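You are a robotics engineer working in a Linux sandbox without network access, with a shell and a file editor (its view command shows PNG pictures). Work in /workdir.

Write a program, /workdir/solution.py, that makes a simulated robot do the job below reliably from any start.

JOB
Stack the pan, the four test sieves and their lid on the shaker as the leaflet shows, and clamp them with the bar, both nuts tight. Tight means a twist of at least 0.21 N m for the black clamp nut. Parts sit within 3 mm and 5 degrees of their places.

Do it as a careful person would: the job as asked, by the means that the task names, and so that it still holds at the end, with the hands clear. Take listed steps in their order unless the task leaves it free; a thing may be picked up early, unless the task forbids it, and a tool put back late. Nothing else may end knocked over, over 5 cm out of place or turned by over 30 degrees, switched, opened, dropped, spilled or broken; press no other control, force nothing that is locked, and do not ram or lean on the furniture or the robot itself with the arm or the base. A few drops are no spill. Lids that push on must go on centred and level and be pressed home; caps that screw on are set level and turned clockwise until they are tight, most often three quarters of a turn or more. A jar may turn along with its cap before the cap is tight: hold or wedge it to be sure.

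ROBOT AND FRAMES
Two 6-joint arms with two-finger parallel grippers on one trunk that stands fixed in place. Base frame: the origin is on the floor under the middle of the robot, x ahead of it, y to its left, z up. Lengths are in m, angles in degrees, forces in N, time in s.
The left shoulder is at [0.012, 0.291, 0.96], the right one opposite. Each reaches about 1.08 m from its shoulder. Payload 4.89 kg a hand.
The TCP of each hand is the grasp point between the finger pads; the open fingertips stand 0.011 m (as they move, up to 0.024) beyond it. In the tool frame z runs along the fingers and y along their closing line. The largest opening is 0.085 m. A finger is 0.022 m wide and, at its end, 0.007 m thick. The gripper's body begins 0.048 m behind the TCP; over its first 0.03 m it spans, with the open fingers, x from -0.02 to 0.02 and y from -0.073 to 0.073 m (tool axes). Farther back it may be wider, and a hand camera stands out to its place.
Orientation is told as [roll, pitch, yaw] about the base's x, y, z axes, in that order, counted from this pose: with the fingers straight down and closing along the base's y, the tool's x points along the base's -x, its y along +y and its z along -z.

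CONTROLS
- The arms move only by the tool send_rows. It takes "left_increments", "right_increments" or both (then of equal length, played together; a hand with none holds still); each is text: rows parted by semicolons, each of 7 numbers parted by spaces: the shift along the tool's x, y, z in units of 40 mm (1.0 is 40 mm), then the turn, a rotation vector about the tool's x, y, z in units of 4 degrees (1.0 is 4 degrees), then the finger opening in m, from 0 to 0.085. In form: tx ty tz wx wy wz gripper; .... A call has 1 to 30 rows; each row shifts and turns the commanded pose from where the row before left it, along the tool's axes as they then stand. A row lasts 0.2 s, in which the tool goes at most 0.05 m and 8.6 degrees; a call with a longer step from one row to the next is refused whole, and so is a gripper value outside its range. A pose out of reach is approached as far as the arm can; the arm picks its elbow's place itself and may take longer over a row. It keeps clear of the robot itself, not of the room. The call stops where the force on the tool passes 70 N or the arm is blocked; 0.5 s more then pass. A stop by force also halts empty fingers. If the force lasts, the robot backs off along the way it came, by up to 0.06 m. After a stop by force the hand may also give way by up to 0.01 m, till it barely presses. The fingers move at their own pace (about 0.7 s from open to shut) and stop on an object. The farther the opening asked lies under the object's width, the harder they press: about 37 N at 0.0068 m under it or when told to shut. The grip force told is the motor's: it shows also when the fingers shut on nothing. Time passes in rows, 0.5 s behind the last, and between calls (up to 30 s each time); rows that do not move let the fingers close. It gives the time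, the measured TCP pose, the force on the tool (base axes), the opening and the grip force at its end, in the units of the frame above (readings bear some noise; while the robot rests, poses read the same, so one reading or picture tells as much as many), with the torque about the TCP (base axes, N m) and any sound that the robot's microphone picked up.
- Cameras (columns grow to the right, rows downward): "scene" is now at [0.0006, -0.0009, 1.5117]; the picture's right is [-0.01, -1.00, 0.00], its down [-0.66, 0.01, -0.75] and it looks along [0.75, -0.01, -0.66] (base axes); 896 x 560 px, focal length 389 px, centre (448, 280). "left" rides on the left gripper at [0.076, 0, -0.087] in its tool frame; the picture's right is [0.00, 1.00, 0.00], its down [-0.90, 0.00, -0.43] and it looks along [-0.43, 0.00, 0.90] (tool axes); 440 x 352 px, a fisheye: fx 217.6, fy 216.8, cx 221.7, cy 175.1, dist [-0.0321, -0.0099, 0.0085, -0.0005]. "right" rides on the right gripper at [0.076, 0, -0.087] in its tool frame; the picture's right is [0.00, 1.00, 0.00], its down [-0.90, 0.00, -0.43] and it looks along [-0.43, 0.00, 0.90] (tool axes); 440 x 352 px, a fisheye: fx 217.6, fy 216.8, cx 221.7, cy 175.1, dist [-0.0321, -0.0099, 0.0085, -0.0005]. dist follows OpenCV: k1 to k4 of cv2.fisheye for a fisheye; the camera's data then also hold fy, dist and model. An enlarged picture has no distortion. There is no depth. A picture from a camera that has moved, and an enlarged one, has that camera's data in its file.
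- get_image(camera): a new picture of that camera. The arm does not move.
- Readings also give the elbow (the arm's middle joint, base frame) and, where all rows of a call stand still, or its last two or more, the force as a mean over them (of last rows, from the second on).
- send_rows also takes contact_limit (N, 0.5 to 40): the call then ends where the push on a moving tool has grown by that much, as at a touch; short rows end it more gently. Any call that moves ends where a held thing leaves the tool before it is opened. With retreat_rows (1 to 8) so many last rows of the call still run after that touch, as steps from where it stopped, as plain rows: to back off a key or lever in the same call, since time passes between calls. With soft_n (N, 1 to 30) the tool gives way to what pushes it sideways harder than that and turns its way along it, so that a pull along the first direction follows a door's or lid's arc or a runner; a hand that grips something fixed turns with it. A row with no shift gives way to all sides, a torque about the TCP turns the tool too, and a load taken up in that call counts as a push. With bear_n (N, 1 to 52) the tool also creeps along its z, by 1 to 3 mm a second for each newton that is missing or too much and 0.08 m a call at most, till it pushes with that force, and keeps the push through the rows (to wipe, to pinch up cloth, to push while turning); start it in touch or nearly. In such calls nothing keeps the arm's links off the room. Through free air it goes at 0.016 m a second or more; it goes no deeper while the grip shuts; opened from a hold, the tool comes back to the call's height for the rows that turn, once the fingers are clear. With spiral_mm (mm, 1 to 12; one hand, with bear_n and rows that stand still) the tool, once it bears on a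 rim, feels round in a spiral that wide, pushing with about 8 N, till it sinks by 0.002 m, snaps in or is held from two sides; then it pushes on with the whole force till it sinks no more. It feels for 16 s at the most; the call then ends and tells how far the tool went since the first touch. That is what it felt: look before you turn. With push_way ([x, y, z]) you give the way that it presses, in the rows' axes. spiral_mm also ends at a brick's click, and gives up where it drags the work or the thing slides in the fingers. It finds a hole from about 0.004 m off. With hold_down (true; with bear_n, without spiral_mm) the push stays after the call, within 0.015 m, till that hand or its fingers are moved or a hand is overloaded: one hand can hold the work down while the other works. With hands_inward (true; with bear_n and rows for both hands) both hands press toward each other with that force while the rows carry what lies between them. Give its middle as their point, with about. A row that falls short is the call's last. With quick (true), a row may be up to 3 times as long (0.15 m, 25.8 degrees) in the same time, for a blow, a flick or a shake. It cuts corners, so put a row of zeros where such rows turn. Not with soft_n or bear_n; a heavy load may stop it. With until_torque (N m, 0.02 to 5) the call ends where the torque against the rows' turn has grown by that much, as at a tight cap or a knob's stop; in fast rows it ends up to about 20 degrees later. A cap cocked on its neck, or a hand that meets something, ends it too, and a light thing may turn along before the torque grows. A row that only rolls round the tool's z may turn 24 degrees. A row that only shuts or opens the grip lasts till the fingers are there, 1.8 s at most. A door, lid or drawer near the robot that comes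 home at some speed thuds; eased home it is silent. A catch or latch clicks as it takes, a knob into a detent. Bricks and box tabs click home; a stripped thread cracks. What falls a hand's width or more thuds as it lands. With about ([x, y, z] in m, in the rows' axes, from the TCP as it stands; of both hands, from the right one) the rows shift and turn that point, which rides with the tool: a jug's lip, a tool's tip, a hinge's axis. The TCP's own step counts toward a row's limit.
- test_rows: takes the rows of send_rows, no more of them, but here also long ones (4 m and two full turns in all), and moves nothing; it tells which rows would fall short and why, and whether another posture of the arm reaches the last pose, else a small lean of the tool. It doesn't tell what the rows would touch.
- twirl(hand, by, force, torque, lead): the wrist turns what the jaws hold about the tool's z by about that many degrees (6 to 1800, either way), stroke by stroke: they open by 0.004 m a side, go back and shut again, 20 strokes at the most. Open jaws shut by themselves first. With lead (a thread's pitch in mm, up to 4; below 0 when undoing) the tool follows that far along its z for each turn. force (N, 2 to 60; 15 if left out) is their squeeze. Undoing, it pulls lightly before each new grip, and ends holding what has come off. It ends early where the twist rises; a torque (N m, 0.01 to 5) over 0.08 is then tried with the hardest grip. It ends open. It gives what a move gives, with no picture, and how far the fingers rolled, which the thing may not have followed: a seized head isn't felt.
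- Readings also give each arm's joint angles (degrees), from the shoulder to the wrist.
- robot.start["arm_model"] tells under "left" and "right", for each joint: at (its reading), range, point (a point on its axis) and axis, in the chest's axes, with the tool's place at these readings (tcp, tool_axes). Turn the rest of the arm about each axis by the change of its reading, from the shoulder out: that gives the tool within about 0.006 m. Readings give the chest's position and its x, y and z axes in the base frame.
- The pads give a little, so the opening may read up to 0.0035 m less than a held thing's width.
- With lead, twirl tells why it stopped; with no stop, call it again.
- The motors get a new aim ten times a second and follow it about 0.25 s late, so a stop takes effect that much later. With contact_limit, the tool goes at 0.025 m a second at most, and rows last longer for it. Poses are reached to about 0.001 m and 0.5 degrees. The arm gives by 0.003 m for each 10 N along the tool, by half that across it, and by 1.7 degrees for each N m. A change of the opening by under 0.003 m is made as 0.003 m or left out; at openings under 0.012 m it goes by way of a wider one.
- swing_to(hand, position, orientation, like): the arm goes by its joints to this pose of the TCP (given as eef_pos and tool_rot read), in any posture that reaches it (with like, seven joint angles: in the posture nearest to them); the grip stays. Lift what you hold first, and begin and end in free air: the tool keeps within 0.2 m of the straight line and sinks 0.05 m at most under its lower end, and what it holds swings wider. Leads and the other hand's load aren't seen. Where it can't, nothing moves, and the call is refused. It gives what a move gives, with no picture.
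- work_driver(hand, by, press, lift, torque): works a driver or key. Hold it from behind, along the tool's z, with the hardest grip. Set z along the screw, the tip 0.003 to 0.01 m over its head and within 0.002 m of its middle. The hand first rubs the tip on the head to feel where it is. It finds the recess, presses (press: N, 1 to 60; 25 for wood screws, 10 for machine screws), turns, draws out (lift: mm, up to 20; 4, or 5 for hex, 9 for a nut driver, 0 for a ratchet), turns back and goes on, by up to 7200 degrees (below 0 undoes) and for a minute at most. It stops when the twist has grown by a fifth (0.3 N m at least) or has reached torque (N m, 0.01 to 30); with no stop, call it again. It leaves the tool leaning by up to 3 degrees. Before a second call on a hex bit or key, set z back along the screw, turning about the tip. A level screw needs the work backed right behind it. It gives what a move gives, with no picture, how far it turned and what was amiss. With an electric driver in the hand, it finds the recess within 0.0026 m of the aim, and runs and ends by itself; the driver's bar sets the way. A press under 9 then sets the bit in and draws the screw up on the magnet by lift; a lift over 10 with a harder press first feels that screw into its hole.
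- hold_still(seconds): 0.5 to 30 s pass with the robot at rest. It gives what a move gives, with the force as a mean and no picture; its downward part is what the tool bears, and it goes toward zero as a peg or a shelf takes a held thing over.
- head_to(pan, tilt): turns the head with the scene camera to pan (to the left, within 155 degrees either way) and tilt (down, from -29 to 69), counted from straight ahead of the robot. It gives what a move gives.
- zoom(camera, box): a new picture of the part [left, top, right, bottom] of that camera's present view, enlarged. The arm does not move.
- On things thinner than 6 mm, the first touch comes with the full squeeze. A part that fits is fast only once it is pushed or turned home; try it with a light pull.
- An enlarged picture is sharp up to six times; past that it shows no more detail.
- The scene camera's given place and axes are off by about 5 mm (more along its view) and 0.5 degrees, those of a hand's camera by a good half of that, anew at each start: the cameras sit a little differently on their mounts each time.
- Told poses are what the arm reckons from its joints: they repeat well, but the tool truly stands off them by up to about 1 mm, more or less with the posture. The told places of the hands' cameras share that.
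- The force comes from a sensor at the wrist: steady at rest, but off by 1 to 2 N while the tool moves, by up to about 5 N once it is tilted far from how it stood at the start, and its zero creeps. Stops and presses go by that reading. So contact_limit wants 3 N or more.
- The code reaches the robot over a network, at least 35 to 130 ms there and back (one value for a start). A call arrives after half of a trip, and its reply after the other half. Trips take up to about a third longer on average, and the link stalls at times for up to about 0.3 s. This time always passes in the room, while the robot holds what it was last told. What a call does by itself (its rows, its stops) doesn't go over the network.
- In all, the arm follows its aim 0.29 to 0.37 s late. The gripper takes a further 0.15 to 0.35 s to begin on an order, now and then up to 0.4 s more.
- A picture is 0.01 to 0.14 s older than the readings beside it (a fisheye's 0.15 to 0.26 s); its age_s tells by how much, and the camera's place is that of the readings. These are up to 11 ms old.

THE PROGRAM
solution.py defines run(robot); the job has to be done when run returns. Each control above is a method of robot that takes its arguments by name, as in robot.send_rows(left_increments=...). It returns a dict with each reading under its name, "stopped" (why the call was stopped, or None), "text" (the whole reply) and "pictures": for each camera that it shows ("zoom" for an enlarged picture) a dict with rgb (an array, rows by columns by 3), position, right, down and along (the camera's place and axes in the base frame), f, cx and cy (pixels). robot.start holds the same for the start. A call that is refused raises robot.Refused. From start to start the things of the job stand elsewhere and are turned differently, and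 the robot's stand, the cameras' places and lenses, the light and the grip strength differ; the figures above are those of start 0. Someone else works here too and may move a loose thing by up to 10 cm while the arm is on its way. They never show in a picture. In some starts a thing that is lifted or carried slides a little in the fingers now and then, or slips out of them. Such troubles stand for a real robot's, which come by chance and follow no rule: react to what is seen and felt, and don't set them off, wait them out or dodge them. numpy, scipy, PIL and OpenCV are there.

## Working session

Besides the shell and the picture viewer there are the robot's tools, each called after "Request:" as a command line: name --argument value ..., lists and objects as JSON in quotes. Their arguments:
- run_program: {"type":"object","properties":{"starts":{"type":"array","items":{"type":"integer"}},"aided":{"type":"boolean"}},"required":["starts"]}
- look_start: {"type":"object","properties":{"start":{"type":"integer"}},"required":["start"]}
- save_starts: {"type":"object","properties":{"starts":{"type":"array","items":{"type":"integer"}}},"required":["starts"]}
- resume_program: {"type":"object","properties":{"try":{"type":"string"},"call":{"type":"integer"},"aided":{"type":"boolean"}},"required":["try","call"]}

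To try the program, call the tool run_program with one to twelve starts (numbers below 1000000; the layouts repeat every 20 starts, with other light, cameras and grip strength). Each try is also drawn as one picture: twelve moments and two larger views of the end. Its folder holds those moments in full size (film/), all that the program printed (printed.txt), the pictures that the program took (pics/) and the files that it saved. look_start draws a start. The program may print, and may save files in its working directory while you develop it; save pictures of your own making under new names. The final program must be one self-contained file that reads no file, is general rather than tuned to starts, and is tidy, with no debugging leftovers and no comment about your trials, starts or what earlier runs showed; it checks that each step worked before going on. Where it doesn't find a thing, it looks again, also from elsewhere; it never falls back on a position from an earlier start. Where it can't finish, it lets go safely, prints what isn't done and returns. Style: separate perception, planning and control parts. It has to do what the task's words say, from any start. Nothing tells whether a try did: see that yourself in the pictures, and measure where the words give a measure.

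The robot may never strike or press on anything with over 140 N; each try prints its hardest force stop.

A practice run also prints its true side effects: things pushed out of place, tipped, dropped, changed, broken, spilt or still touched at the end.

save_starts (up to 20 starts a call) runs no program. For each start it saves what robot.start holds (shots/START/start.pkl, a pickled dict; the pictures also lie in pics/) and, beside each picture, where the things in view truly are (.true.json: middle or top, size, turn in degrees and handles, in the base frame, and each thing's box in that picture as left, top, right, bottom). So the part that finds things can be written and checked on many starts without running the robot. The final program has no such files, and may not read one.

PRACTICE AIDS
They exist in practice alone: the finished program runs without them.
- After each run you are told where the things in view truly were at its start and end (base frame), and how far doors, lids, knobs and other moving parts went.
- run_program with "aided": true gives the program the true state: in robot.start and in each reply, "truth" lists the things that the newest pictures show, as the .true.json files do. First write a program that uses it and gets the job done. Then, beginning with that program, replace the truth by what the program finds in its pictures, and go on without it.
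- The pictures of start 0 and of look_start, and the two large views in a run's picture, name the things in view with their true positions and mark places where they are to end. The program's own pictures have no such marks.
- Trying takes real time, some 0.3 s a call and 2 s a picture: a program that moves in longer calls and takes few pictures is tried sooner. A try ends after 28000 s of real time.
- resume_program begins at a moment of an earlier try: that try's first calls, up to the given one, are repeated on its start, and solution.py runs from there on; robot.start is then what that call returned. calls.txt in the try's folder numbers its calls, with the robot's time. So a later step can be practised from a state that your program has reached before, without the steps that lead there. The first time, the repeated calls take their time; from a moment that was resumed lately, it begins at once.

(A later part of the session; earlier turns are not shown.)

```bash
cd /workdir && cat src/b_see.py
```

```text
# ======================================================================================
# Perception
# ======================================================================================


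class View:
    """A picture with its camera, and the hand that may stand in its way."""

    def __init__(self, picture, mount, bias, hand=None, opening=FULLY_OPEN):
        self.picture, self.hand, self.opening = picture, hand, opening
        self.rgb = cv2.GaussianBlur(np.float32(picture["rgb"]), (0, 0), 0.7)
        self.fisheye = picture.get("model") == "fisheye"
        if self.fisheye:
            rows, columns = np.indices(self.rgb.shape[:2])
            self.rgb[np.hypot(columns - picture["cx"], rows - picture["cy"]) > 1.02 * picture["f"]] = np.nan
        left, _, right = np.linalg.svd(np.column_stack([picture[k] for k in ("right", "down", "along")]))
        self.told = Pose(np.array(picture["position"]) + bias, left @ right)
        self.camera = self.told @ mount

    def project(self, points, camera=None):
        """Pixel places of points in the base frame."""
        x, y, z = np.moveaxis((camera or self.camera).inward(points), -1, 0)
        lens = self.picture
        if self.fisheye:
            off_axis = np.maximum(np.hypot(x, y), 1e-9)
            angle = np.arctan2(off_axis, z)
            scale = angle * np.polyval([*lens["dist"][::-1], 1.0], angle**2) / off_axis
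        else:
            scale = 1 / np.maximum(z, 1e-4)
        return np.stack([lens["cx"] + lens["f"] * x * scale, lens["cy"] + lens.get("fy", lens["f"]) * y * scale], -1) - 0.5

    def read(self, pixels):
        """Colours at pixel places (rows of them); NaN outside the picture."""
        return cv2.remap(self.rgb, np.float32(pixels), None, cv2.INTER_LINEAR, borderValue=(np.nan,) * 3)

    def hidden(self, points):
        """Which points the camera's own gripper covers."""
        covered = np.zeros(points.shape[:-1], bool)
        if self.hand is None:
            return covered
        eye, points = self.hand.inward(self.camera.position), self.hand.inward(points)
        gap, tip = self.opening / 2, fingertip(self.opening)
        for depth in (0.019, 0.012, 0.0, -0.012):
            share = (eye[0] - depth) / np.maximum(eye[0] - points[..., 0], 1e-6)
            y = np.abs(eye[1] + share * (points[..., 1] - eye[1]))
            z = eye[2] + share * (points[..., 2] - eye[2])
            finger = (z < tip + 0.002) & (y > gap - 0.001) & (y < gap + 0.016) & (abs(depth) < 0.015)
            linkage = (z < tip - 0.036) & (y > gap - 0.004) & (y < gap + 0.02 + 1.3 * (tip - 0.036 - z))
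            covered |= (share < 1) & (y < 0.078) & (finger | linkage | (z < -0.046))
        return covered


class Outline:
    """Edge points of a thing in its own frame. Each has the edge's direction, a direction across it and
    whether the picture grows brighter (1), darker (-1) or just differs (0) that way."""

    def __init__(self):
        self.table = np.zeros((0, 10))

    def add(self, points, along, across, sign, where=slice(None)):
        columns = np.broadcast_arrays(points, along, across)
        self.table = np.vstack([self.table, np.column_stack([*columns, np.full(len(points), sign)])[where]])

    def circle(self, middle, radius, sign, count, where=slice(None)):
        out = spokes(count)
        self.add(middle + radius * out, np.cross(Z, out), out, sign, where)

    def line(self, start, end, across, sign, count):
        self.add(np.linspace(start, end, count), unit(end - start), across, sign)

    def flanks(self, eye, foot, radius, length, sign, count):
        """Both sides of an upright cylinder."""
        sight = (eye - foot) * [1, 1, 0]
        if np.linalg.norm(sight) > 3 * radius:
            share = radius / np.linalg.norm(sight)
            for side in (-1, 1):
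                out = share * unit(sight) + side * np.sqrt(1 - share**2) * np.cross(Z, unit(sight))
                self.line(foot + radius * out, foot + radius * out + length * Z, out, sign, count)

    def seen_in(self, view, pose):
        """The points with their pixel places, the unit vectors across the edges there, and the signs."""
        points, along, across = self.table[:, :3], self.table[:, 3:6], self.table[:, 6:9]
        pixels = view.project(pose.outward(points))
        normal = unit((view.project(pose.outward(points + 1e-4 * along)) - pixels)[:, ::-1] * [1, -1])
        normal *= np.sign(np.sum((view.project(pose.outward(points + 1e-4 * across)) - pixels) * normal, 1))[:, None]
        keep = ~view.hidden(pose.outward(points)) & np.isfinite(view.read(pixels[None])[0, :, 0])
        return points[keep], pixels[keep], normal[keep], self.table[keep, 9]


def facing(eye, middle, radius, count):
    """How squarely the wall of an upright cylinder faces eye at each of count points round it (-1 to 1)."""
    out = spokes(count)
    return np.sum(out * unit(eye - middle - radius * out), 1)


def rectangle_sides(half):
    """For each side of a rectangle: the way out, the side's middle and half of its run."""
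    return [(s * out, s * out * a, along * b) for out, along, (a, b) in ((X, Y, half), (Y, X, half[::-1])) for s in (1, -1)]


def ring_outline(eye):
    outline = Outline()
    for radius in (RIM_OUTER, RIM_INNER):
        outline.circle(0 * Z, radius, 0, 120)
    outline.circle(-SIEVE_DEPTH * Z, SIEVE_BORE, 0, 120, facing(eye, -SIEVE_DEPTH * Z, SIEVE_BORE, 120) < -0.15)
    return outline


def lid_outline(eye):
    outline = Outline()
    outline.circle(0 * Z, RIM_OUTER, 0, 120)
    outline.circle(-LID_DISC * Z, RIM_OUTER, 0, 120, facing(eye, 0 * Z, RIM_OUTER, 120) > 0.3)
    outline.circle(0 * Z, KNOB_RADIUS, 1, 40, facing(eye, 0 * Z, KNOB_RADIUS, 40) > 0.05)
    outline.circle((KNOB_HEIGHT - CHAMFER) * Z, KNOB_RADIUS, 1, 40, facing(eye, KNOB_HEIGHT * Z, KNOB_RADIUS, 40) < -0.05)
    outline.flanks(eye, 0.003 * Z, KNOB_RADIUS, KNOB_HEIGHT - 0.006, 1, 10)
    return outline


def bar_outline(eye):
    outline = Outline()
    for out, middle, run in rectangle_sides(BAR_HALF):
        outline.line(middle - 0.92 * run, middle + 0.92 * run, out, 0, int(np.linalg.norm(run) / 0.0015))
    for side in (1, -1):
        outline.circle(side * ROD_OFFSET * Y, BAR_HOLE, 0, 24)
    outline.circle(0 * Z, BAR_WINDOW, 0, 36)
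    return outline


def nut_outline(eye):
    outline, low = Outline(), (HUB_HEIGHT + CHAMFER - NUT_HEIGHT) * Z
    near = facing(eye, 0 * Z, NUT_RADIUS, 60)
    outline.circle(-CHAMFER * Z, NUT_RADIUS, 1, 60, near < 0)
    outline.circle(low, NUT_RADIUS, 1, 60, near > 0.05)
    outline.circle(0 * Z, NUT_RADIUS - CHAMFER, 0, 60, near > 0)
    outline.circle(0 * Z, NUT_BORE, 0, 40)
    return outline


def shaker_outline(eye):
    """The empty shaker; its frame lies in the middle of the plate."""
    outline = Outline()
    for out, middle, run in rectangle_sides(PLATE_HALF):
        slope = (eye - middle) @ out / eye[2]
        if slope > -0.65:
            middle = middle - Z * PLATE_THICKNESS * (slope > 0)
            outline.line(middle - 0.9 * run, middle + 0.9 * run, out, 1, 30)
    near = facing(eye, RING_HEIGHT * Z, RING_INNER, 72)
    outline.circle(RING_HEIGHT * Z, RING_INNER, 1, 72, near < -0.24)
    outline.circle(RING_HEIGHT * Z, RING_OUTER, -1, 72, near > 0.24)
    for side in (1, -1):
        outline.flanks(eye, side * ROD_OFFSET * Y + 0.05 * Z, ROD_RADIUS, ROD_LENGTH - 0.056, 1, 25)
    return outline


def rod_tips_outline(eye):
    """What stands of the rods over the bar, in the shaker's frame."""
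    outline = Outline()
    for side in (1, -1):
        tip = side * ROD_OFFSET * Y + ROD_LENGTH * Z
        outline.circle(tip, ROD_RADIUS - CHAMFER, 0, 30)
        outline.circle(tip - CHAMFER * Z, ROD_RADIUS, 0, 30, facing(eye, tip, ROD_RADIUS, 30) < 0.05)
        outline.flanks(eye, tip - 0.015 * Z, ROD_RADIUS, 0.013, 0, 10)
    return outline


OUTLINES = {RING: ring_outline, LID: lid_outline, BAR: bar_outline, NUT: nut_outline}
PROFILE_STEP = 0.25


def edges_across(view, pixels, normal, signs, reach):
    """Two tables over the points and the offsets across them: where the nearest edge lies, and how clear it is."""
    steps = np.arange(-reach, reach + 0.01, PROFILE_STEP)
    line, along = pixels[:, None] + steps[:, None] * normal[:, None], normal[:, None, ::-1] * [1, -1]
    profiles = np.mean([view.read(line + aside * along) for aside in (-2, -1, 0, 1, 2)], 0)
    slopes = ndimage.gaussian_filter1d(profiles, 2, axis=1, order=1, mode="nearest") / PROFILE_STEP
    change = np.where(signs[:, None] == 0, np.linalg.norm(slopes, axis=-1) / np.sqrt(3), signs[:, None] * slopes.mean(-1))
    strength = np.nan_to_num(change / (profiles.mean(-1) + 25))
    strength *= (strength > 0.008) & (strength == ndimage.maximum_filter1d(strength, 9, axis=1))
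    nearest = ndimage.distance_transform_edt(strength == 0, (1e4, 1), return_distances=False, return_indices=True)[1]
    strength = np.take_along_axis(strength, nearest, 1)
    return steps[nearest], strength / (strength + 0.012)


def best_match(slopes, places, clarity, start, spread):
    """Slide points onto their nearest edges from many guesses round start; give the best state and its support.

    slopes tells how many pixels each point moves across its edge for each element of the state.
    """
    guesses = np.random.default_rng(0).normal(size=(int(20 + 700 * spread), len(start)))
    guesses[0] = 0
    states, rows = start + spread * guesses, np.arange(len(slopes))
    squares = (slopes[:, :, None] * slopes[:, None]).reshape(len(slopes), -1)
    for softness in (4, 3, 2, 1.5, 1, 1, 0.8, 0.8, 0.8):
        moves = (states - start) @ slopes.T
        columns = np.clip(np.rint(moves / PROFILE_STEP).astype(int) + places.shape[1] // 2, 0, places.shape[1] - 1)
        misses, weights = places[rows, columns] - moves, clarity[rows, columns]
        support = np.mean(weights * np.exp(-(misses**2) / 2), 1)
        weights = weights / (1 + (misses / softness) ** 2) ** 2
        stiffness = (weights @ squares).reshape(-1, len(start), len(start)) + 0.25 * np.eye(len(start))
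        states = states + np.linalg.solve(stiffness, ((weights * misses) @ slopes - 0.25 * states)[..., None])[..., 0]
    best = np.argmax(support - 0.008 * np.sum(states**2, 1))
    return states[best], support[best]


@dataclass
class Fit:
    pose: Pose
    mount: Pose
    support: float


def fit_outline(views, outline_from, pose, freedom, mount_freedom=(0,) * 6):
    """Move pose (and, if it is free, the camera's mount) till the outline lies on the pictures' edges.

    A freedom is how far each of three shifts and three turns may be expected to go.
    """
    mount = views[0].told.inverse() @ views[0].camera
    scale = np.array([*freedom, *mount_freedom], float)
    basis = np.diag(scale)[scale > 0]

    def placed(state):
        return [start @ Pose(step[:3], turned(step[3:])) for start, step in zip((pose, mount), (state @ basis).reshape(2, 6))]

    state, support = np.zeros(len(basis)), 0.0
    for spread in (1.0, 0.3, 0.05):
        thing, camera = placed(state)
        nudged = [placed(state + nudge) for nudge in 0.01 * np.eye(len(state))]
        seen, slopes = [], []
        for view in views:
            view.camera = view.told @ camera
            points, pixels, normal, signs = outline_from(thing.inward(view.camera.position)).seen_in(view, thing)
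            if len(points) >= 12:
                seen.append((view, pixels, normal, signs))
                moved = np.array([view.project(t.outward(points), view.told @ c) for t, c in nudged])
                slopes.append(np.sum((moved - pixels) * normal, 2).T / 0.01)
        if not seen:
            return Fit(pose, mount, 0.0)
        slopes = np.vstack(slopes)
        reach = int(5 + 2.5 * spread * np.linalg.norm(slopes, axis=1).max())
        places, clarity = (np.vstack(table) for table in zip(*(edges_across(*points, reach) for points in seen)))
        state, support = best_match(slopes, places, clarity, state, spread)
    return Fit(*placed(state), support)


CELL = 0.0015
HUES = {"red": 3, "yellow": 47, "green": 135, "blue": 213}


def cues_of(name):
    """What tells a thing from above: (cue, weight, height over its top face, outline or points)."""

    def discs(*radii):
        return np.vstack([radius * spokes(36) for radius in radii])

    overhead = 10 * Z
    if name == "shaker":
        plate = Outline()
        for out, middle, run in rectangle_sides(PLATE_HALF):
            plate.line(middle - run, middle + run, out, 0, 60)
        plate.circle(0 * Z, RING_OUTER, 0, 120)
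        body = plate.table[:240, :3] + 0.011 * plate.table[:240, 6:9]
        return [("edge", 0.6, 0, plate), ("dark", 0.6, 0, 0.9 * plate.table[:, :3]), ("dark", -0.6, -0.008, body)]
    kind = kind_of(name)
    if kind is BAR:
        face = np.array([(x, y, 0) for x in (-0.013, 0.013) for y in np.linspace(-0.085, 0.085, 30)])
        return [("edge", 1.2, 0, bar_outline(overhead)), ("dark", -0.4, 0, face)]
    if kind is NUT:
        rim = Outline()
        rim.circle(0 * Z, NUT_RADIUS, 0, 60)
        return [("edge", 0.5, -0.001, rim), ("dark", 0.8, -0.006, discs(0.009, 0.014)), ("dark", -0.7, -0.006, discs(0.023))]
    knob = ("dark", 0.5 if kind is LID else -0.5, KNOB_HEIGHT / 2, discs(0.003, 0.0065))
    if kind is LID:
        rim = Outline()
        rim.circle(0 * Z, RIM_OUTER, 0, 120)
        return [("edge", 0.8, 0, rim), knob, ("dark", -0.7, 0, discs(0.024, 0.036)), ("colour", -1.0, 0, discs(0.046))]
    rim, wall = ring_outline(overhead), discs(WALL)
    if name == "pan":
        return [("edge", 1.1, 0, rim), knob, ("colour", -1.5, -0.013, wall)]
    return [("edge", 0.6, 0, rim), (name, 2.2, -0.013, wall), ("colour", -1.0, -0.013, wall)]


class Overhead:
    """Level planes of some views, redrawn as seen from above, to search for things in."""

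    def __init__(self, views, middle, half):
        self.views, self.layers = views, {}
        x, y = np.meshgrid(*(m + np.arange(-h, h, CELL) for m, h in zip(middle, half)), indexing="ij")
        self.grid = np.dstack([x, y, 0 * x])

    def layer(self, height):
        """Maps of the cues in the plane at height; they are zero where no view sees it."""
        height = round(height, 4)
        if height not in self.layers:
            points, rgb = self.grid + height * Z, np.full(self.grid.shape, np.nan, np.float32)
            for view in self.views:
                rgb = np.where(np.isnan(rgb) & ~view.hidden(points)[..., None], view.read(view.project(points)), rgb)
            logs = np.log(rgb + 12)
            logs -= np.nanmedian(logs[::4, ::4], (0, 1))
            red, green, blue = np.moveaxis(np.nan_to_num(logs), -1, 0)
            slope = np.nan_to_num(np.gradient(logs, axis=0) + 1j * np.gradient(logs, axis=1))
            tint = red + green * np.exp(2j * np.pi / 3) + blue * np.exp(-2j * np.pi / 3)
            cues = {
                "edge": np.mean(slope**2, -1) / (np.mean(np.abs(slope) ** 2, -1) + 0.025**2),
                "dark": np.clip((-np.maximum(np.maximum(red, green), blue) - 0.3) / 0.25, 0, 1),
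                "colour": np.clip((np.abs(tint) - 0.22) / 0.25, 0, 1),
            }
            for name, hue in HUES.items():
                cues[name] = cues["colour"] * np.clip(3 - np.abs(wrapped(np.angle(tint, deg=True) - hue)) / 9, 0, 1)
            self.layers[height] = cues
        return self.layers[height]

    def likeness(self, cues, height, yaw):
        """For each place: how much it looks like a thing with these cues that has its top face at height."""
        total = 0
        for cue, weight, rise, shape in cues:
            table = shape.table if cue == "edge" else shape
            cells = np.rint(table[:, :3] @ turned(yaw * Z).T / CELL).astype(int)[:, :2]
            values = ((table[:, 6] + 1j * table[:, 7]) * np.exp(1j * np.radians(yaw))) ** 2 if cue == "edge" else 1
            size = np.abs(cells).max()
            kernel = np.zeros((2 * size + 1,) * 2, complex)
            np.add.at(kernel, tuple((cells + size).T), values * weight / len(cells))
            for part in (np.real, np.imag)[: 1 + (cue == "edge")]:
                image = np.float32(part(self.layer(height + rise)[cue]))
                total = total + cv2.filter2D(image, -1, np.float32(part(kernel)), borderType=cv2.BORDER_CONSTANT)
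        return total

    def find(self, name, height, taken=(), within=np.inf):
        """The likeliest pose of a thing, outside the solids taken and within so far of the middle, and its likeness."""
        free = np.linalg.norm(self.grid - self.grid.mean((0, 1)), axis=-1) < within
        for solid in taken:
            free &= solid.distance(self.grid + solid.pose.position[2] * Z) > 0.004
        yaws = {"bar": np.arange(-90, 90, 3), "shaker": np.arange(-30, 31, 2)}.get(name, [0])
        cues, found = cues_of(name), []
        for yaw in yaws:
            scores = np.where(free, self.likeness(cues, height, yaw), -1)
            cell = np.unravel_index(scores.argmax(), scores.shape)
            found.append((Pose(self.grid[cell] + height * Z, turned(yaw * Z)), scores[cell]))
        return max(found, key=lambda pair: pair[1])
```

```bash
cd /workdir && cat src/c_plan.py
```

```text
# ======================================================================================
# Planning
# ======================================================================================


@dataclass
class Solid:
    """An obstacle: an upright prism under pose, with a rounded rectangle for its plan."""

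    pose: Pose
    half: tuple
    radius: float
    height: float
    handled: bool = False  # the fingers are meant to come close to it

    def distance(self, points):
        local = self.pose.inward(points)
        dx, dy = np.abs(local[..., 0]) - self.half[0], np.abs(local[..., 1]) - self.half[1]
        aside = np.hypot(np.maximum(dx, 0), np.maximum(dy, 0)) + np.minimum(np.maximum(dx, dy), 0) - self.radius
        above = np.abs(local[..., 2] + self.height / 2) - self.height / 2
        return np.hypot(np.maximum(aside, 0), np.maximum(above, 0)) + np.minimum(np.maximum(aside, above), 0)


def part_solids(name, pose, handled=False):
    kind = kind_of(name)
    solids = [Solid(pose, kind.half, kind.radius, kind.height, handled)]
    if kind is LID:
        solids.append(Solid(pose.shifted(KNOB_HEIGHT * Z), (0, 0), KNOB_RADIUS, KNOB_HEIGHT, handled))
    return solids


def fixed_solids(shaker, handled=False):
    """The bench, the shaker, and the back of the bench with the leaflet and the jars."""

    def at(x, y, z):
        return shaker @ Pose(np.array([x, y, z]))

    return [
        Solid(at(0.2, 0, -PLATE_HEIGHT), (0.55, 0.9), 0, 0.1, handled),
        Solid(at(0, 0, -PLATE_THICKNESS), BODY_HALF, 0, PLATE_HEIGHT),
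        Solid(at(0, 0, RING_HEIGHT), PLATE_HALF, 0, PLATE_HEIGHT, handled),
        Solid(at(0, ROD_OFFSET, ROD_LENGTH), (0, 0), ROD_RADIUS, ROD_LENGTH),
        Solid(at(0, -ROD_OFFSET, ROD_LENGTH), (0, 0), ROD_RADIUS, ROD_LENGTH),
        Solid(at(0.39, 0.31, 0.25), (0.2, 0.3), 0, 0.4),
        Solid(at(0.48, -0.3, 0.1), (0.2, 0.3), 0, 0.2),
    ]


def finger_balls(opening):
    gap, tip = opening / 2 + 0.007, fingertip(opening)
    return np.array([(x, y, tip - back, 0.008) for x in (-0.004, 0.004) for y in (-gap, gap) for back in (0.008, 0.026)])


def hand_balls(opening):
    """Balls (x, y, z, radius) in the tool frame that cover the gripper behind its fingers."""
    gap, tip = opening / 2, fingertip(opening)
    linkage = [(gap + 0.012, tip - 0.048, 0.015), (gap / 2 + 0.036, tip - 0.072, 0.016), (gap / 4 + 0.046, -0.08, 0.018)]
    balls = [(0, side * y, z, radius) for side in (-1, 1) for y, z, radius in linkage]
    balls += [(0, 0, -0.065, 0.024), (0.08, 0, -0.097, 0.027), (0.052, 0, -0.128, 0.025), (0, 0, -WRIST_TO_TCP, 0.058)]
    return np.array(balls + [(0, 0, z, 0.044) for z in (-0.105, -0.135, -0.165, -0.195)])


def load_balls(name, hold):
    """Balls in the tool frame that cover a held part."""
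    kind = kind_of(name)
    radius = min(kind.height / 2, 0.008)
    if kind is BAR:
        plan = np.array([(x, y, 0) for x in (-0.014, 0.014) for y in np.linspace(-0.087, 0.087, 15)])
    else:
        plan = np.vstack([spokes(20) * (kind.radius - radius), spokes(6) * kind.radius / 2.5])
    middles = np.vstack([plan - depth * Z for depth in {radius, kind.height - radius}])
    return np.column_stack([hold.outward(middles), np.full(len(middles), radius)])


def arm_posture(hand, positions, axes):
    """For tool poses: the span from shoulder to wrist, the last joint's angle, and points along the forearm."""
    side = SIDE[hand]
    base = ARM_BASE * [1, side, 1]
    pointing = axes[:, :, 2]
    wrist = positions - WRIST_TO_TCP * pointing - base
    bearing = np.arctan2(wrist[:, 1], wrist[:, 0])
    bearing += side * np.arcsin(np.minimum(1, WRIST_ASIDE / np.hypot(wrist[:, 0], wrist[:, 1])))
    ahead = np.column_stack([np.cos(bearing), np.sin(bearing), np.zeros(len(bearing))])
    left = np.cross(Z, ahead)
    link = unit(np.cross(pointing, left))
    inner_wrist = wrist - WRIST_AHEAD * link
    out, up = np.sum(inner_wrist * ahead, 1), inner_wrist[:, 2]
    span = np.hypot(out, up)
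    rise = np.arctan2(up, out) + np.arccos(np.clip((span**2 + UPPER_ARM**2 - FOREARM**2) / (2 * span * UPPER_ARM), -1, 1))
    elbow = UPPER_ARM * (np.cos(rise)[:, None] * ahead + np.sin(rise)[:, None] * Z)
    end = out[:, None] * ahead + up[:, None] * Z
    forearm = [inner_wrist, (inner_wrist + end) / 2] + [end + share * (elbow - end) for share in (0, 0.2, 0.4)]
    roll = np.degrees(np.arctan2(-np.sum(link * axes[:, :, 1], 1), -np.sum(link * axes[:, :, 0], 1)))
    return span, roll, np.stack(forearm, 1) + base


def strain(hand, positions, axes, solids, opening, load=None):
    """How awkward tool poses are: 0 with room to spare, infinite out of reach or in collision."""
    span, roll, forearm = arm_posture(hand, positions, axes)
    fingers = finger_balls(opening)
    balls = np.vstack([fingers, hand_balls(opening)] + ([] if load is None else [load]))
    middles = np.concatenate([positions[:, None] + np.einsum("nij,bj->nbi", axes, balls[:, :3]), forearm], 1)
    radii = np.concatenate([balls[:, 3], np.full(forearm.shape[1], 0.058)])
    room = np.full(len(positions), np.inf)
    for solid in solids:
        first = len(fingers) if solid.handled else 0
        room = np.minimum(room, np.min(solid.distance(middles[:, first:]) - radii[first:], 1))
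    cost = (np.maximum(span - 0.785, 0) / 0.015) ** 2 + (np.maximum(0.022 - room, 0) / 0.008) ** 2
    cost += (np.maximum(np.abs(roll) - 120, 0) / 50) ** 2
    return np.where((span < 0.8155) & (span > 0.25) & (np.abs(roll) < 169) & (room > 0.002), cost, np.inf)


def strain_of(hand, poses, solids, opening, load=None):
    return strain(hand, np.array([p.position for p in poses]), np.array([p.axes for p in poses]), solids, opening, load)


def grasp_in_part(kind, point, tilt):
    """The tool's pose in a part's frame when it holds the part at point."""
    axes = tilted_tool(kind.grip_yaw, tilt)
    slant = np.radians(abs(tilt))
    inset = (kind.grip_depth - (FINGER_HALF_WIDTH - 0.001) * np.sin(slant)) / np.cos(slant)
    return Pose(np.array(point) - axes[:, 2] * (fingertip(kind.width) - inset), axes)


def spun(pose, yaw):
    """The pose turned about its own upright axis to this yaw."""
    return Pose(pose.position, pose.axes @ turned((yaw - pose.yaw) * Z))


def turn_strains(hand, kind, pose, yaws, grasp, rise, solids):
    """The strain of holding a part at pose and rise over it, for each yaw of the part."""
    turns = turned(np.outer(yaws, Z))
    positions, axes = pose.position + turns @ grasp.position, turns @ grasp.axes
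    return np.maximum(*(strain(hand, positions + up * Z, axes, solids, kind.opening) for up in (0, rise)))


@dataclass
class Grip:
    """A way to take a part to its seat: the hand, its pose in the part's frame, and the part's yaw at both ends."""

    hand: str
    grasp: Pose
    pick_yaw: float
    seat_yaw: float
    cost: float


APPROACH = 0.045
YAW_STEP = 7.5
ALL_ROUND = np.arange(-180, 180, YAW_STEP)


def plan_grip(name, pose, seat, solids):
    """The easiest grip that serves both at the part's place and at its seat."""
    kind = kind_of(name)
    pick_yaws, seat_yaws = (wrapped(p.yaw + np.array([0, 180])) if kind is BAR else ALL_ROUND for p in (pose, seat))
    best = Grip("", pose, 0, 0, np.inf)
    tilts = sorted(range(-kind.most_tilt, kind.most_tilt + 1, 5), key=abs)
    for tilt, hand, point in itertools.product(tilts, SIDE, kind.grip_points):
        cost = (tilt / 15) ** 2
        if cost >= best.cost:
            break
        grasp = grasp_in_part(kind, point, tilt)
        picks = turn_strains(hand, kind, pose, pick_yaws, grasp, APPROACH, solids)
        if cost + picks.min() >= best.cost:
            continue
        seats = turn_strains(hand, kind, seat, seat_yaws, grasp, kind.hover, solids)
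        costs = cost + picks[:, None] + seats + (wrapped(pick_yaws[:, None] - seat_yaws) / 120) ** 2
        pick, place = np.unravel_index(costs.argmin(), costs.shape)
        if costs[pick, place] < best.cost:
            best = Grip(hand, grasp, pick_yaws[pick], seat_yaws[place], costs[pick, place])
    if not np.isfinite(best.cost):
        raise Trouble(f"no hand can take the {name} to its place")
    return best


@dataclass
class Strokes:
    """A way to turn a nut: the hand, its pose in the nut's frame, the middle yaw and half of the longest stroke."""

    hand: str
    grasp: Pose
    middle: float
    half: float
    cost: float


def plan_strokes(nut, solids):
    """The easiest way to turn a nut in long strokes."""
    options = []
    for hand, tilt in itertools.product(SIDE, range(-NUT.most_tilt, NUT.most_tilt + 1, 5)):
        grasp = grasp_in_part(NUT, NUT.grip_points[0], tilt)
        strains = turn_strains(hand, NUT, nut, ALL_ROUND, grasp, 0.012, solids)
        for steps in range(3, 12):
            worst = ndimage.maximum_filter1d(strains, 2 * steps + 1, mode="wrap")
            cost = worst.min() + (tilt / 15) ** 2 + 30 / steps
            options.append(Strokes(hand, grasp, ALL_ROUND[worst.argmin()], steps * YAW_STEP, cost))
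    best = min(options, key=lambda option: option.cost)
    if not np.isfinite(best.cost):
        raise Trouble("no hand can turn the nut")
    return best


def unwound_angles(hand, pose):
    """A tool pose's [roll, pitch, yaw], with the yaw counted as the last joint winds."""
    angles = tool_angles(pose.axes)
    offset = pose.position - ARM_BASE * [1, SIDE[hand], 1]
    expected = np.degrees(np.arctan2(offset[1], offset[0])) + arm_posture(hand, pose.position[None], pose.axes[None])[1][0]
    angles[2] = expected + wrapped(angles[2] - expected)
    return angles


def sampled(corners, step, turn):
    """Points (x, y, z, roll, pitch, yaw) along straight legs through corners, without the first corner."""
    legs = []
    for start, end in zip(corners, corners[1:]):
        count = max(np.linalg.norm(end[:3] - start[:3]) / step, np.abs(end[3:] - start[3:]).sum() / turn, 1)
        legs.append(np.linspace(start, end, int(np.ceil(count)) + 1)[1:])
    return np.vstack(legs)


def plan_route(hand, start, goal, solids, opening, load=None):
    """Corners of a short, clear way between two tool poses; it rises or draws back near its ends as needed."""
    first, last = (np.concatenate([p.position, unwound_angles(hand, p)]) for p in (start, goal))
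    detours = [np.array([-back, 0, up, 0, 0, 0]) for back in (0, 0.06, 0.13, 0.22) for up in (0, 0.03, 0.07, 0.13, 0.22)]
    routes = [np.array([first, first + a, last + b, last]) for a in detours for b in detours]
    lengths = [np.linalg.norm(np.diff(route[:, :3], axis=0), axis=1).sum() for route in routes]
    ends = strain_of(hand, [start, goal], solids, opening, load)
    allowed = np.max(ends[np.isfinite(ends)], initial=0)
    best, best_cost = None, np.inf
    for index in np.argsort(lengths):
        if lengths[index] >= best_cost:
            break
        points = sampled(routes[index], 0.01, 6)
        points = points[np.linalg.norm(points[:, :3] - first[:3], axis=1) > (0 if np.isfinite(ends[0]) else 0.025)]
        costs = strain(hand, points[:, :3], tool_axes(points[:, 3:]), solids, opening, load) if len(points) else np.zeros(1)
        cost = lengths[index] + 0.002 * costs.sum() + 0.1 * max(costs.max() - allowed, 0)
        if cost < best_cost:
            best, best_cost = routes[index], cost
    if best is None:
        raise Trouble(f"no clear way for the {hand} hand")
    return best


def viewpoint(hand, target, yaw, tilt, distance, solids):
    """A tool pose from which the camera looks at target, drawn toward the shoulder as far as the reach needs."""
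    axes = tilted_tool(yaw, tilt)
    ideal = Pose(target - axes @ (CAMERA_PLACE + distance * CAMERA_AXIS), axes)
    inward = unit((ARM_BASE * [1, SIDE[hand], 1] - ideal.position) * [1, 1, 0])
    shifts = [back * inward + up * Z for back in np.arange(0, 0.16, 0.015) for up in (0, 0.03, 0.06)]
    costs = strain_of(hand, [ideal.shifted(shift) for shift in shifts], solids, FULLY_OPEN)
    costs += np.linalg.norm(shifts, axis=1) / 0.03
    if not np.isfinite(costs.min()):
        raise Trouble(f"the {hand} hand cannot get a view")
    return ideal.shifted(shifts[costs.argmin()])


def lookout(target, solids):
    """The hand, and its pose, for a look at target from above."""
    hand = "left" if target[1] > 0 else "right"
    ahead = target - ARM_BASE * [1, SIDE[hand], 1]
    return hand, viewpoint(hand, target, np.degrees(np.arctan2(ahead[1], ahead[0])), 5, 0.3, solids)
```

```bash
cd /workdir && cat src/d_act.py
```

```text
# ======================================================================================
# Control
# ======================================================================================


class Camera:
    """A camera, with the corrections that calibration has found for it."""

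    def __init__(self, robot, name):
        self.robot, self.name = robot, name
        self.mount, self.bias = Pose(np.zeros(3)), np.zeros(3)
        self.last_whole = robot.start["pictures"][name]

    def view_of(self, picture):
        return View(picture, self.mount, self.bias)

    def wide(self):
        self.last_whole = self.robot.get_image(camera=self.name)["pictures"][self.name]
        return self.view_of(self.last_whole)

    def expected(self):
        """The whole view as the camera stands now, without a new picture."""
        return self.view_of(self.last_whole)

    def enlarged(self, points):
        """A close view that holds these points."""
        whole = self.expected()
        size = np.array(whole.rgb.shape[1::-1])
        pixels = whole.project(points)
        low, high = np.clip(pixels.min(0), 0, size - 24), np.clip(pixels.max(0), 0, size)
        box = [int(v) for v in (*low, *np.maximum(high + 1, low + 24).clip(0, size))]
        return self.view_of(self.robot.zoom(camera=self.name, box=box)["pictures"]["zoom"])


class Arm(Camera):
    """One arm with its gripper and its camera."""

    def __init__(self, robot, name):
        super().__init__(robot, name)
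        self.reply, self.opening = robot.start, FULLY_OPEN
        self.aim = self.pose
        self.camera_in_tool = self.pose.inverse() @ super().view_of(self.last_whole).told

    def reading(self, what):
        return np.array(self.reply[f"{self.name}_{what}"], float)

    @property
    def pose(self):
        return Pose(self.reading("eef_pos") + self.bias, tool_axes(self.reading("tool_rot")))

    @property
    def width(self):
        return float(self.reading("width"))

    def view_of(self, picture):
        return View(picture, self.mount, self.bias, self.pose, self.width)

    def expected(self):
        view = super().expected()
        view.camera = self.pose @ self.camera_in_tool @ self.mount
        return view

    def rebase(self, shift):
        """Count this arm's readings from a frame that is shifted by so much."""
        self.bias, self.aim = self.bias + shift, self.aim.shifted(shift)

    def follow(self, poses, **options):
        """Send the tool through poses, a row each; tell why it was stopped, if it was."""
        for first in range(0, len(poses), 30):
            rows = []
            for pose in poses[first : first + 30]:
                step, self.aim = self.aim.inverse() @ pose, pose
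                rows.append(" ".join(f"{v:.5f}" for v in (*step.position / 0.04, *turn_of(step.axes) / 4, self.opening)))
            self.reply = self.robot.send_rows(**{f"{self.name}_increments": ";".join(rows)}, **options)
            if self.reply["stopped"]:
                self.aim = self.pose
                return self.reply["stopped"]
        return None

    def straight(self, goal, step=0.02, turn=4.0, rest=1, **options):
        """Go to goal in a straight line, and stand there for rest rows."""
        start = self.aim
        shift, twist = goal.position - start.position, turn_of(goal.axes @ start.axes.T)

        def on_line(share):
            return Pose(start.position + share * shift, turned(share * twist) @ start.axes)

        count = int(np.ceil(max(np.linalg.norm(shift) / step, np.linalg.norm(twist) / turn, 1)))
        stopped = self.follow([on_line(k / count) for k in range(1, count + 1)] + [goal] * rest, **options)
        if stopped and "on the row's line" in self.reply["text"]:
            self.aim = on_line(np.clip((self.pose.position - start.position) @ shift / max(shift @ shift, 1e-9), 0, 1))
        return stopped

    def travel(self, goal, solids, load=None):
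        """Go to goal round the obstacles."""
        corners = plan_route(self.name, self.aim, goal, solids, max(self.opening, self.width), load)
        points = sampled(corners, *((0.035, 8) if load is None else (0.025, 6)))
        stopped = self.follow([Pose(point[:3], tool_axes(point[3:])) for point in points] + [goal] * 2)
        self.trim_aim()
        if stopped or np.linalg.norm(self.pose.position - goal.position) > 0.005:
            raise Trouble(f"the {self.name} hand did not get there: {stopped or 'out of reach'}")

    def trim_aim(self):
        """In free air the tool stands within its resolution of the commanded pose."""
        pose = self.pose
        shift = np.clip(self.aim.position - pose.position, -0.0007, 0.0007)
        twist = np.clip(turn_of(self.aim.axes @ pose.axes.T), -0.35, 0.35)
        self.aim = Pose(pose.position + shift, turned(twist) @ pose.axes)

    def set_opening(self, opening):
        wider, self.opening = opening > self.opening, opening
        self.follow([self.aim])
        if wider:
            self.trim_aim()

    def rise(self, height, rest=1):
        return self.straight(self.aim.shifted(height * Z), step=0.012, rest=rest)

    def holds(self, kind):
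        return self.opening == 0 and abs(self.width - kind.width) < min(0.004, 0.7 * kind.width)

    def close_view(self, name, pose):
        """An enlarged view of a part."""
        kind = kind_of(name)
        edge = spokes(16) * (kind.radius + 0.012) + np.sign(spokes(16).round(6)) * (*kind.half, 0)
        return self.enlarged(pose.outward(np.vstack([edge, edge - kind.height * Z])))


class Spanner:
    """A hand that turns a nut on its rod, stroke by stroke. Angles count clockwise."""

    OPEN, LIGHT_GRIP, HARD_GRIP = 0.042, 0.028, 0.0
    SNUG, FIRM = 0.09, 1.55 * TIGHT

    def __init__(self, arm, nut, lowest, strokes):
        self.arm, self.centre, self.lowest, self.strokes = arm, nut.position.copy(), lowest, strokes
        self.angle = self.idle_twist = 0.0

    def pose_at(self, angle):
        return Pose(self.centre, turned((self.strokes.middle - angle) * Z)) @ self.strokes.grasp

    @property
    def twist(self):
        """The torque that the nut sets against a clockwise turn."""
        lever = self.arm.pose.position - self.centre
        return (self.arm.reading("torque") + np.cross(lever, self.arm.reading("force")))[2] - self.idle_twist

    def swing(self, angle, speed=8.0):
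        """Move the hand round the rod to angle, by speed degrees a row."""
        angles = np.linspace(self.angle, angle, int(np.ceil(abs(angle - self.angle) / speed)) + 1)
        stopped = self.arm.follow([self.pose_at(a) for a in (*angles[1:], angle)])
        self.angle = angle
        if stopped:
            raise Trouble(f"the hand at the nut was {stopped}")

    def take(self, angle, opening):
        """Shut the fingers on the nut at angle."""
        self.swing(angle)
        self.arm.trim_aim()
        self.idle_twist += self.twist
        self.arm.set_opening(opening)
        if abs(self.arm.width - NUT.width) > 0.003:
            raise Trouble("the fingers missed the nut")
        self.recentre()

    def recentre(self):
        """The nut draws the hand along the closing line, and so tells where its axis lies."""
        across = unit(self.arm.pose.axes[:, 1] * [1, 1, 0])
        self.centre += across * (across @ (self.arm.pose.position - self.centre))

    def let_go(self, degrees):
        """Open the fingers, and follow the nut down its thread."""
        self.recentre()
        self.arm.set_opening(self.OPEN)
        self.centre[2] = max(self.centre[2] - THREAD_PITCH * degrees / 360, self.lowest)

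    def turn(self, degrees, opening):
        """Turn the nut by degrees, or till it is snug; tell whether it is."""
        count = int(np.ceil(abs(degrees) / (2 * self.strokes.half)))
        stroke, twists = degrees / count, [0.0]
        for _ in range(count):
            self.take(-stroke / 2, opening)
            self.swing(stroke / 2)
            twists.append(self.twist)
            self.let_go(stroke)
            if min(twists[-2:]) > self.SNUG:
                return True
        return False

    def tighten(self):
        """Turn on in short steps with the hardest grip till the nut is firm; give the twist that it stood."""
        half, stood = self.strokes.half, 0.0
        for _ in range(6):
            self.take(-half, self.HARD_GRIP)
            twists = []
            while self.angle < half and stood < self.FIRM:
                self.swing(self.angle + YAW_STEP, speed=2.5)
                twists.append(self.twist)
                stood = max(stood, sum(twists[-4:]) / 4)
            self.arm.set_opening(self.OPEN)
            if stood >= self.FIRM:
                break
        return stood
```

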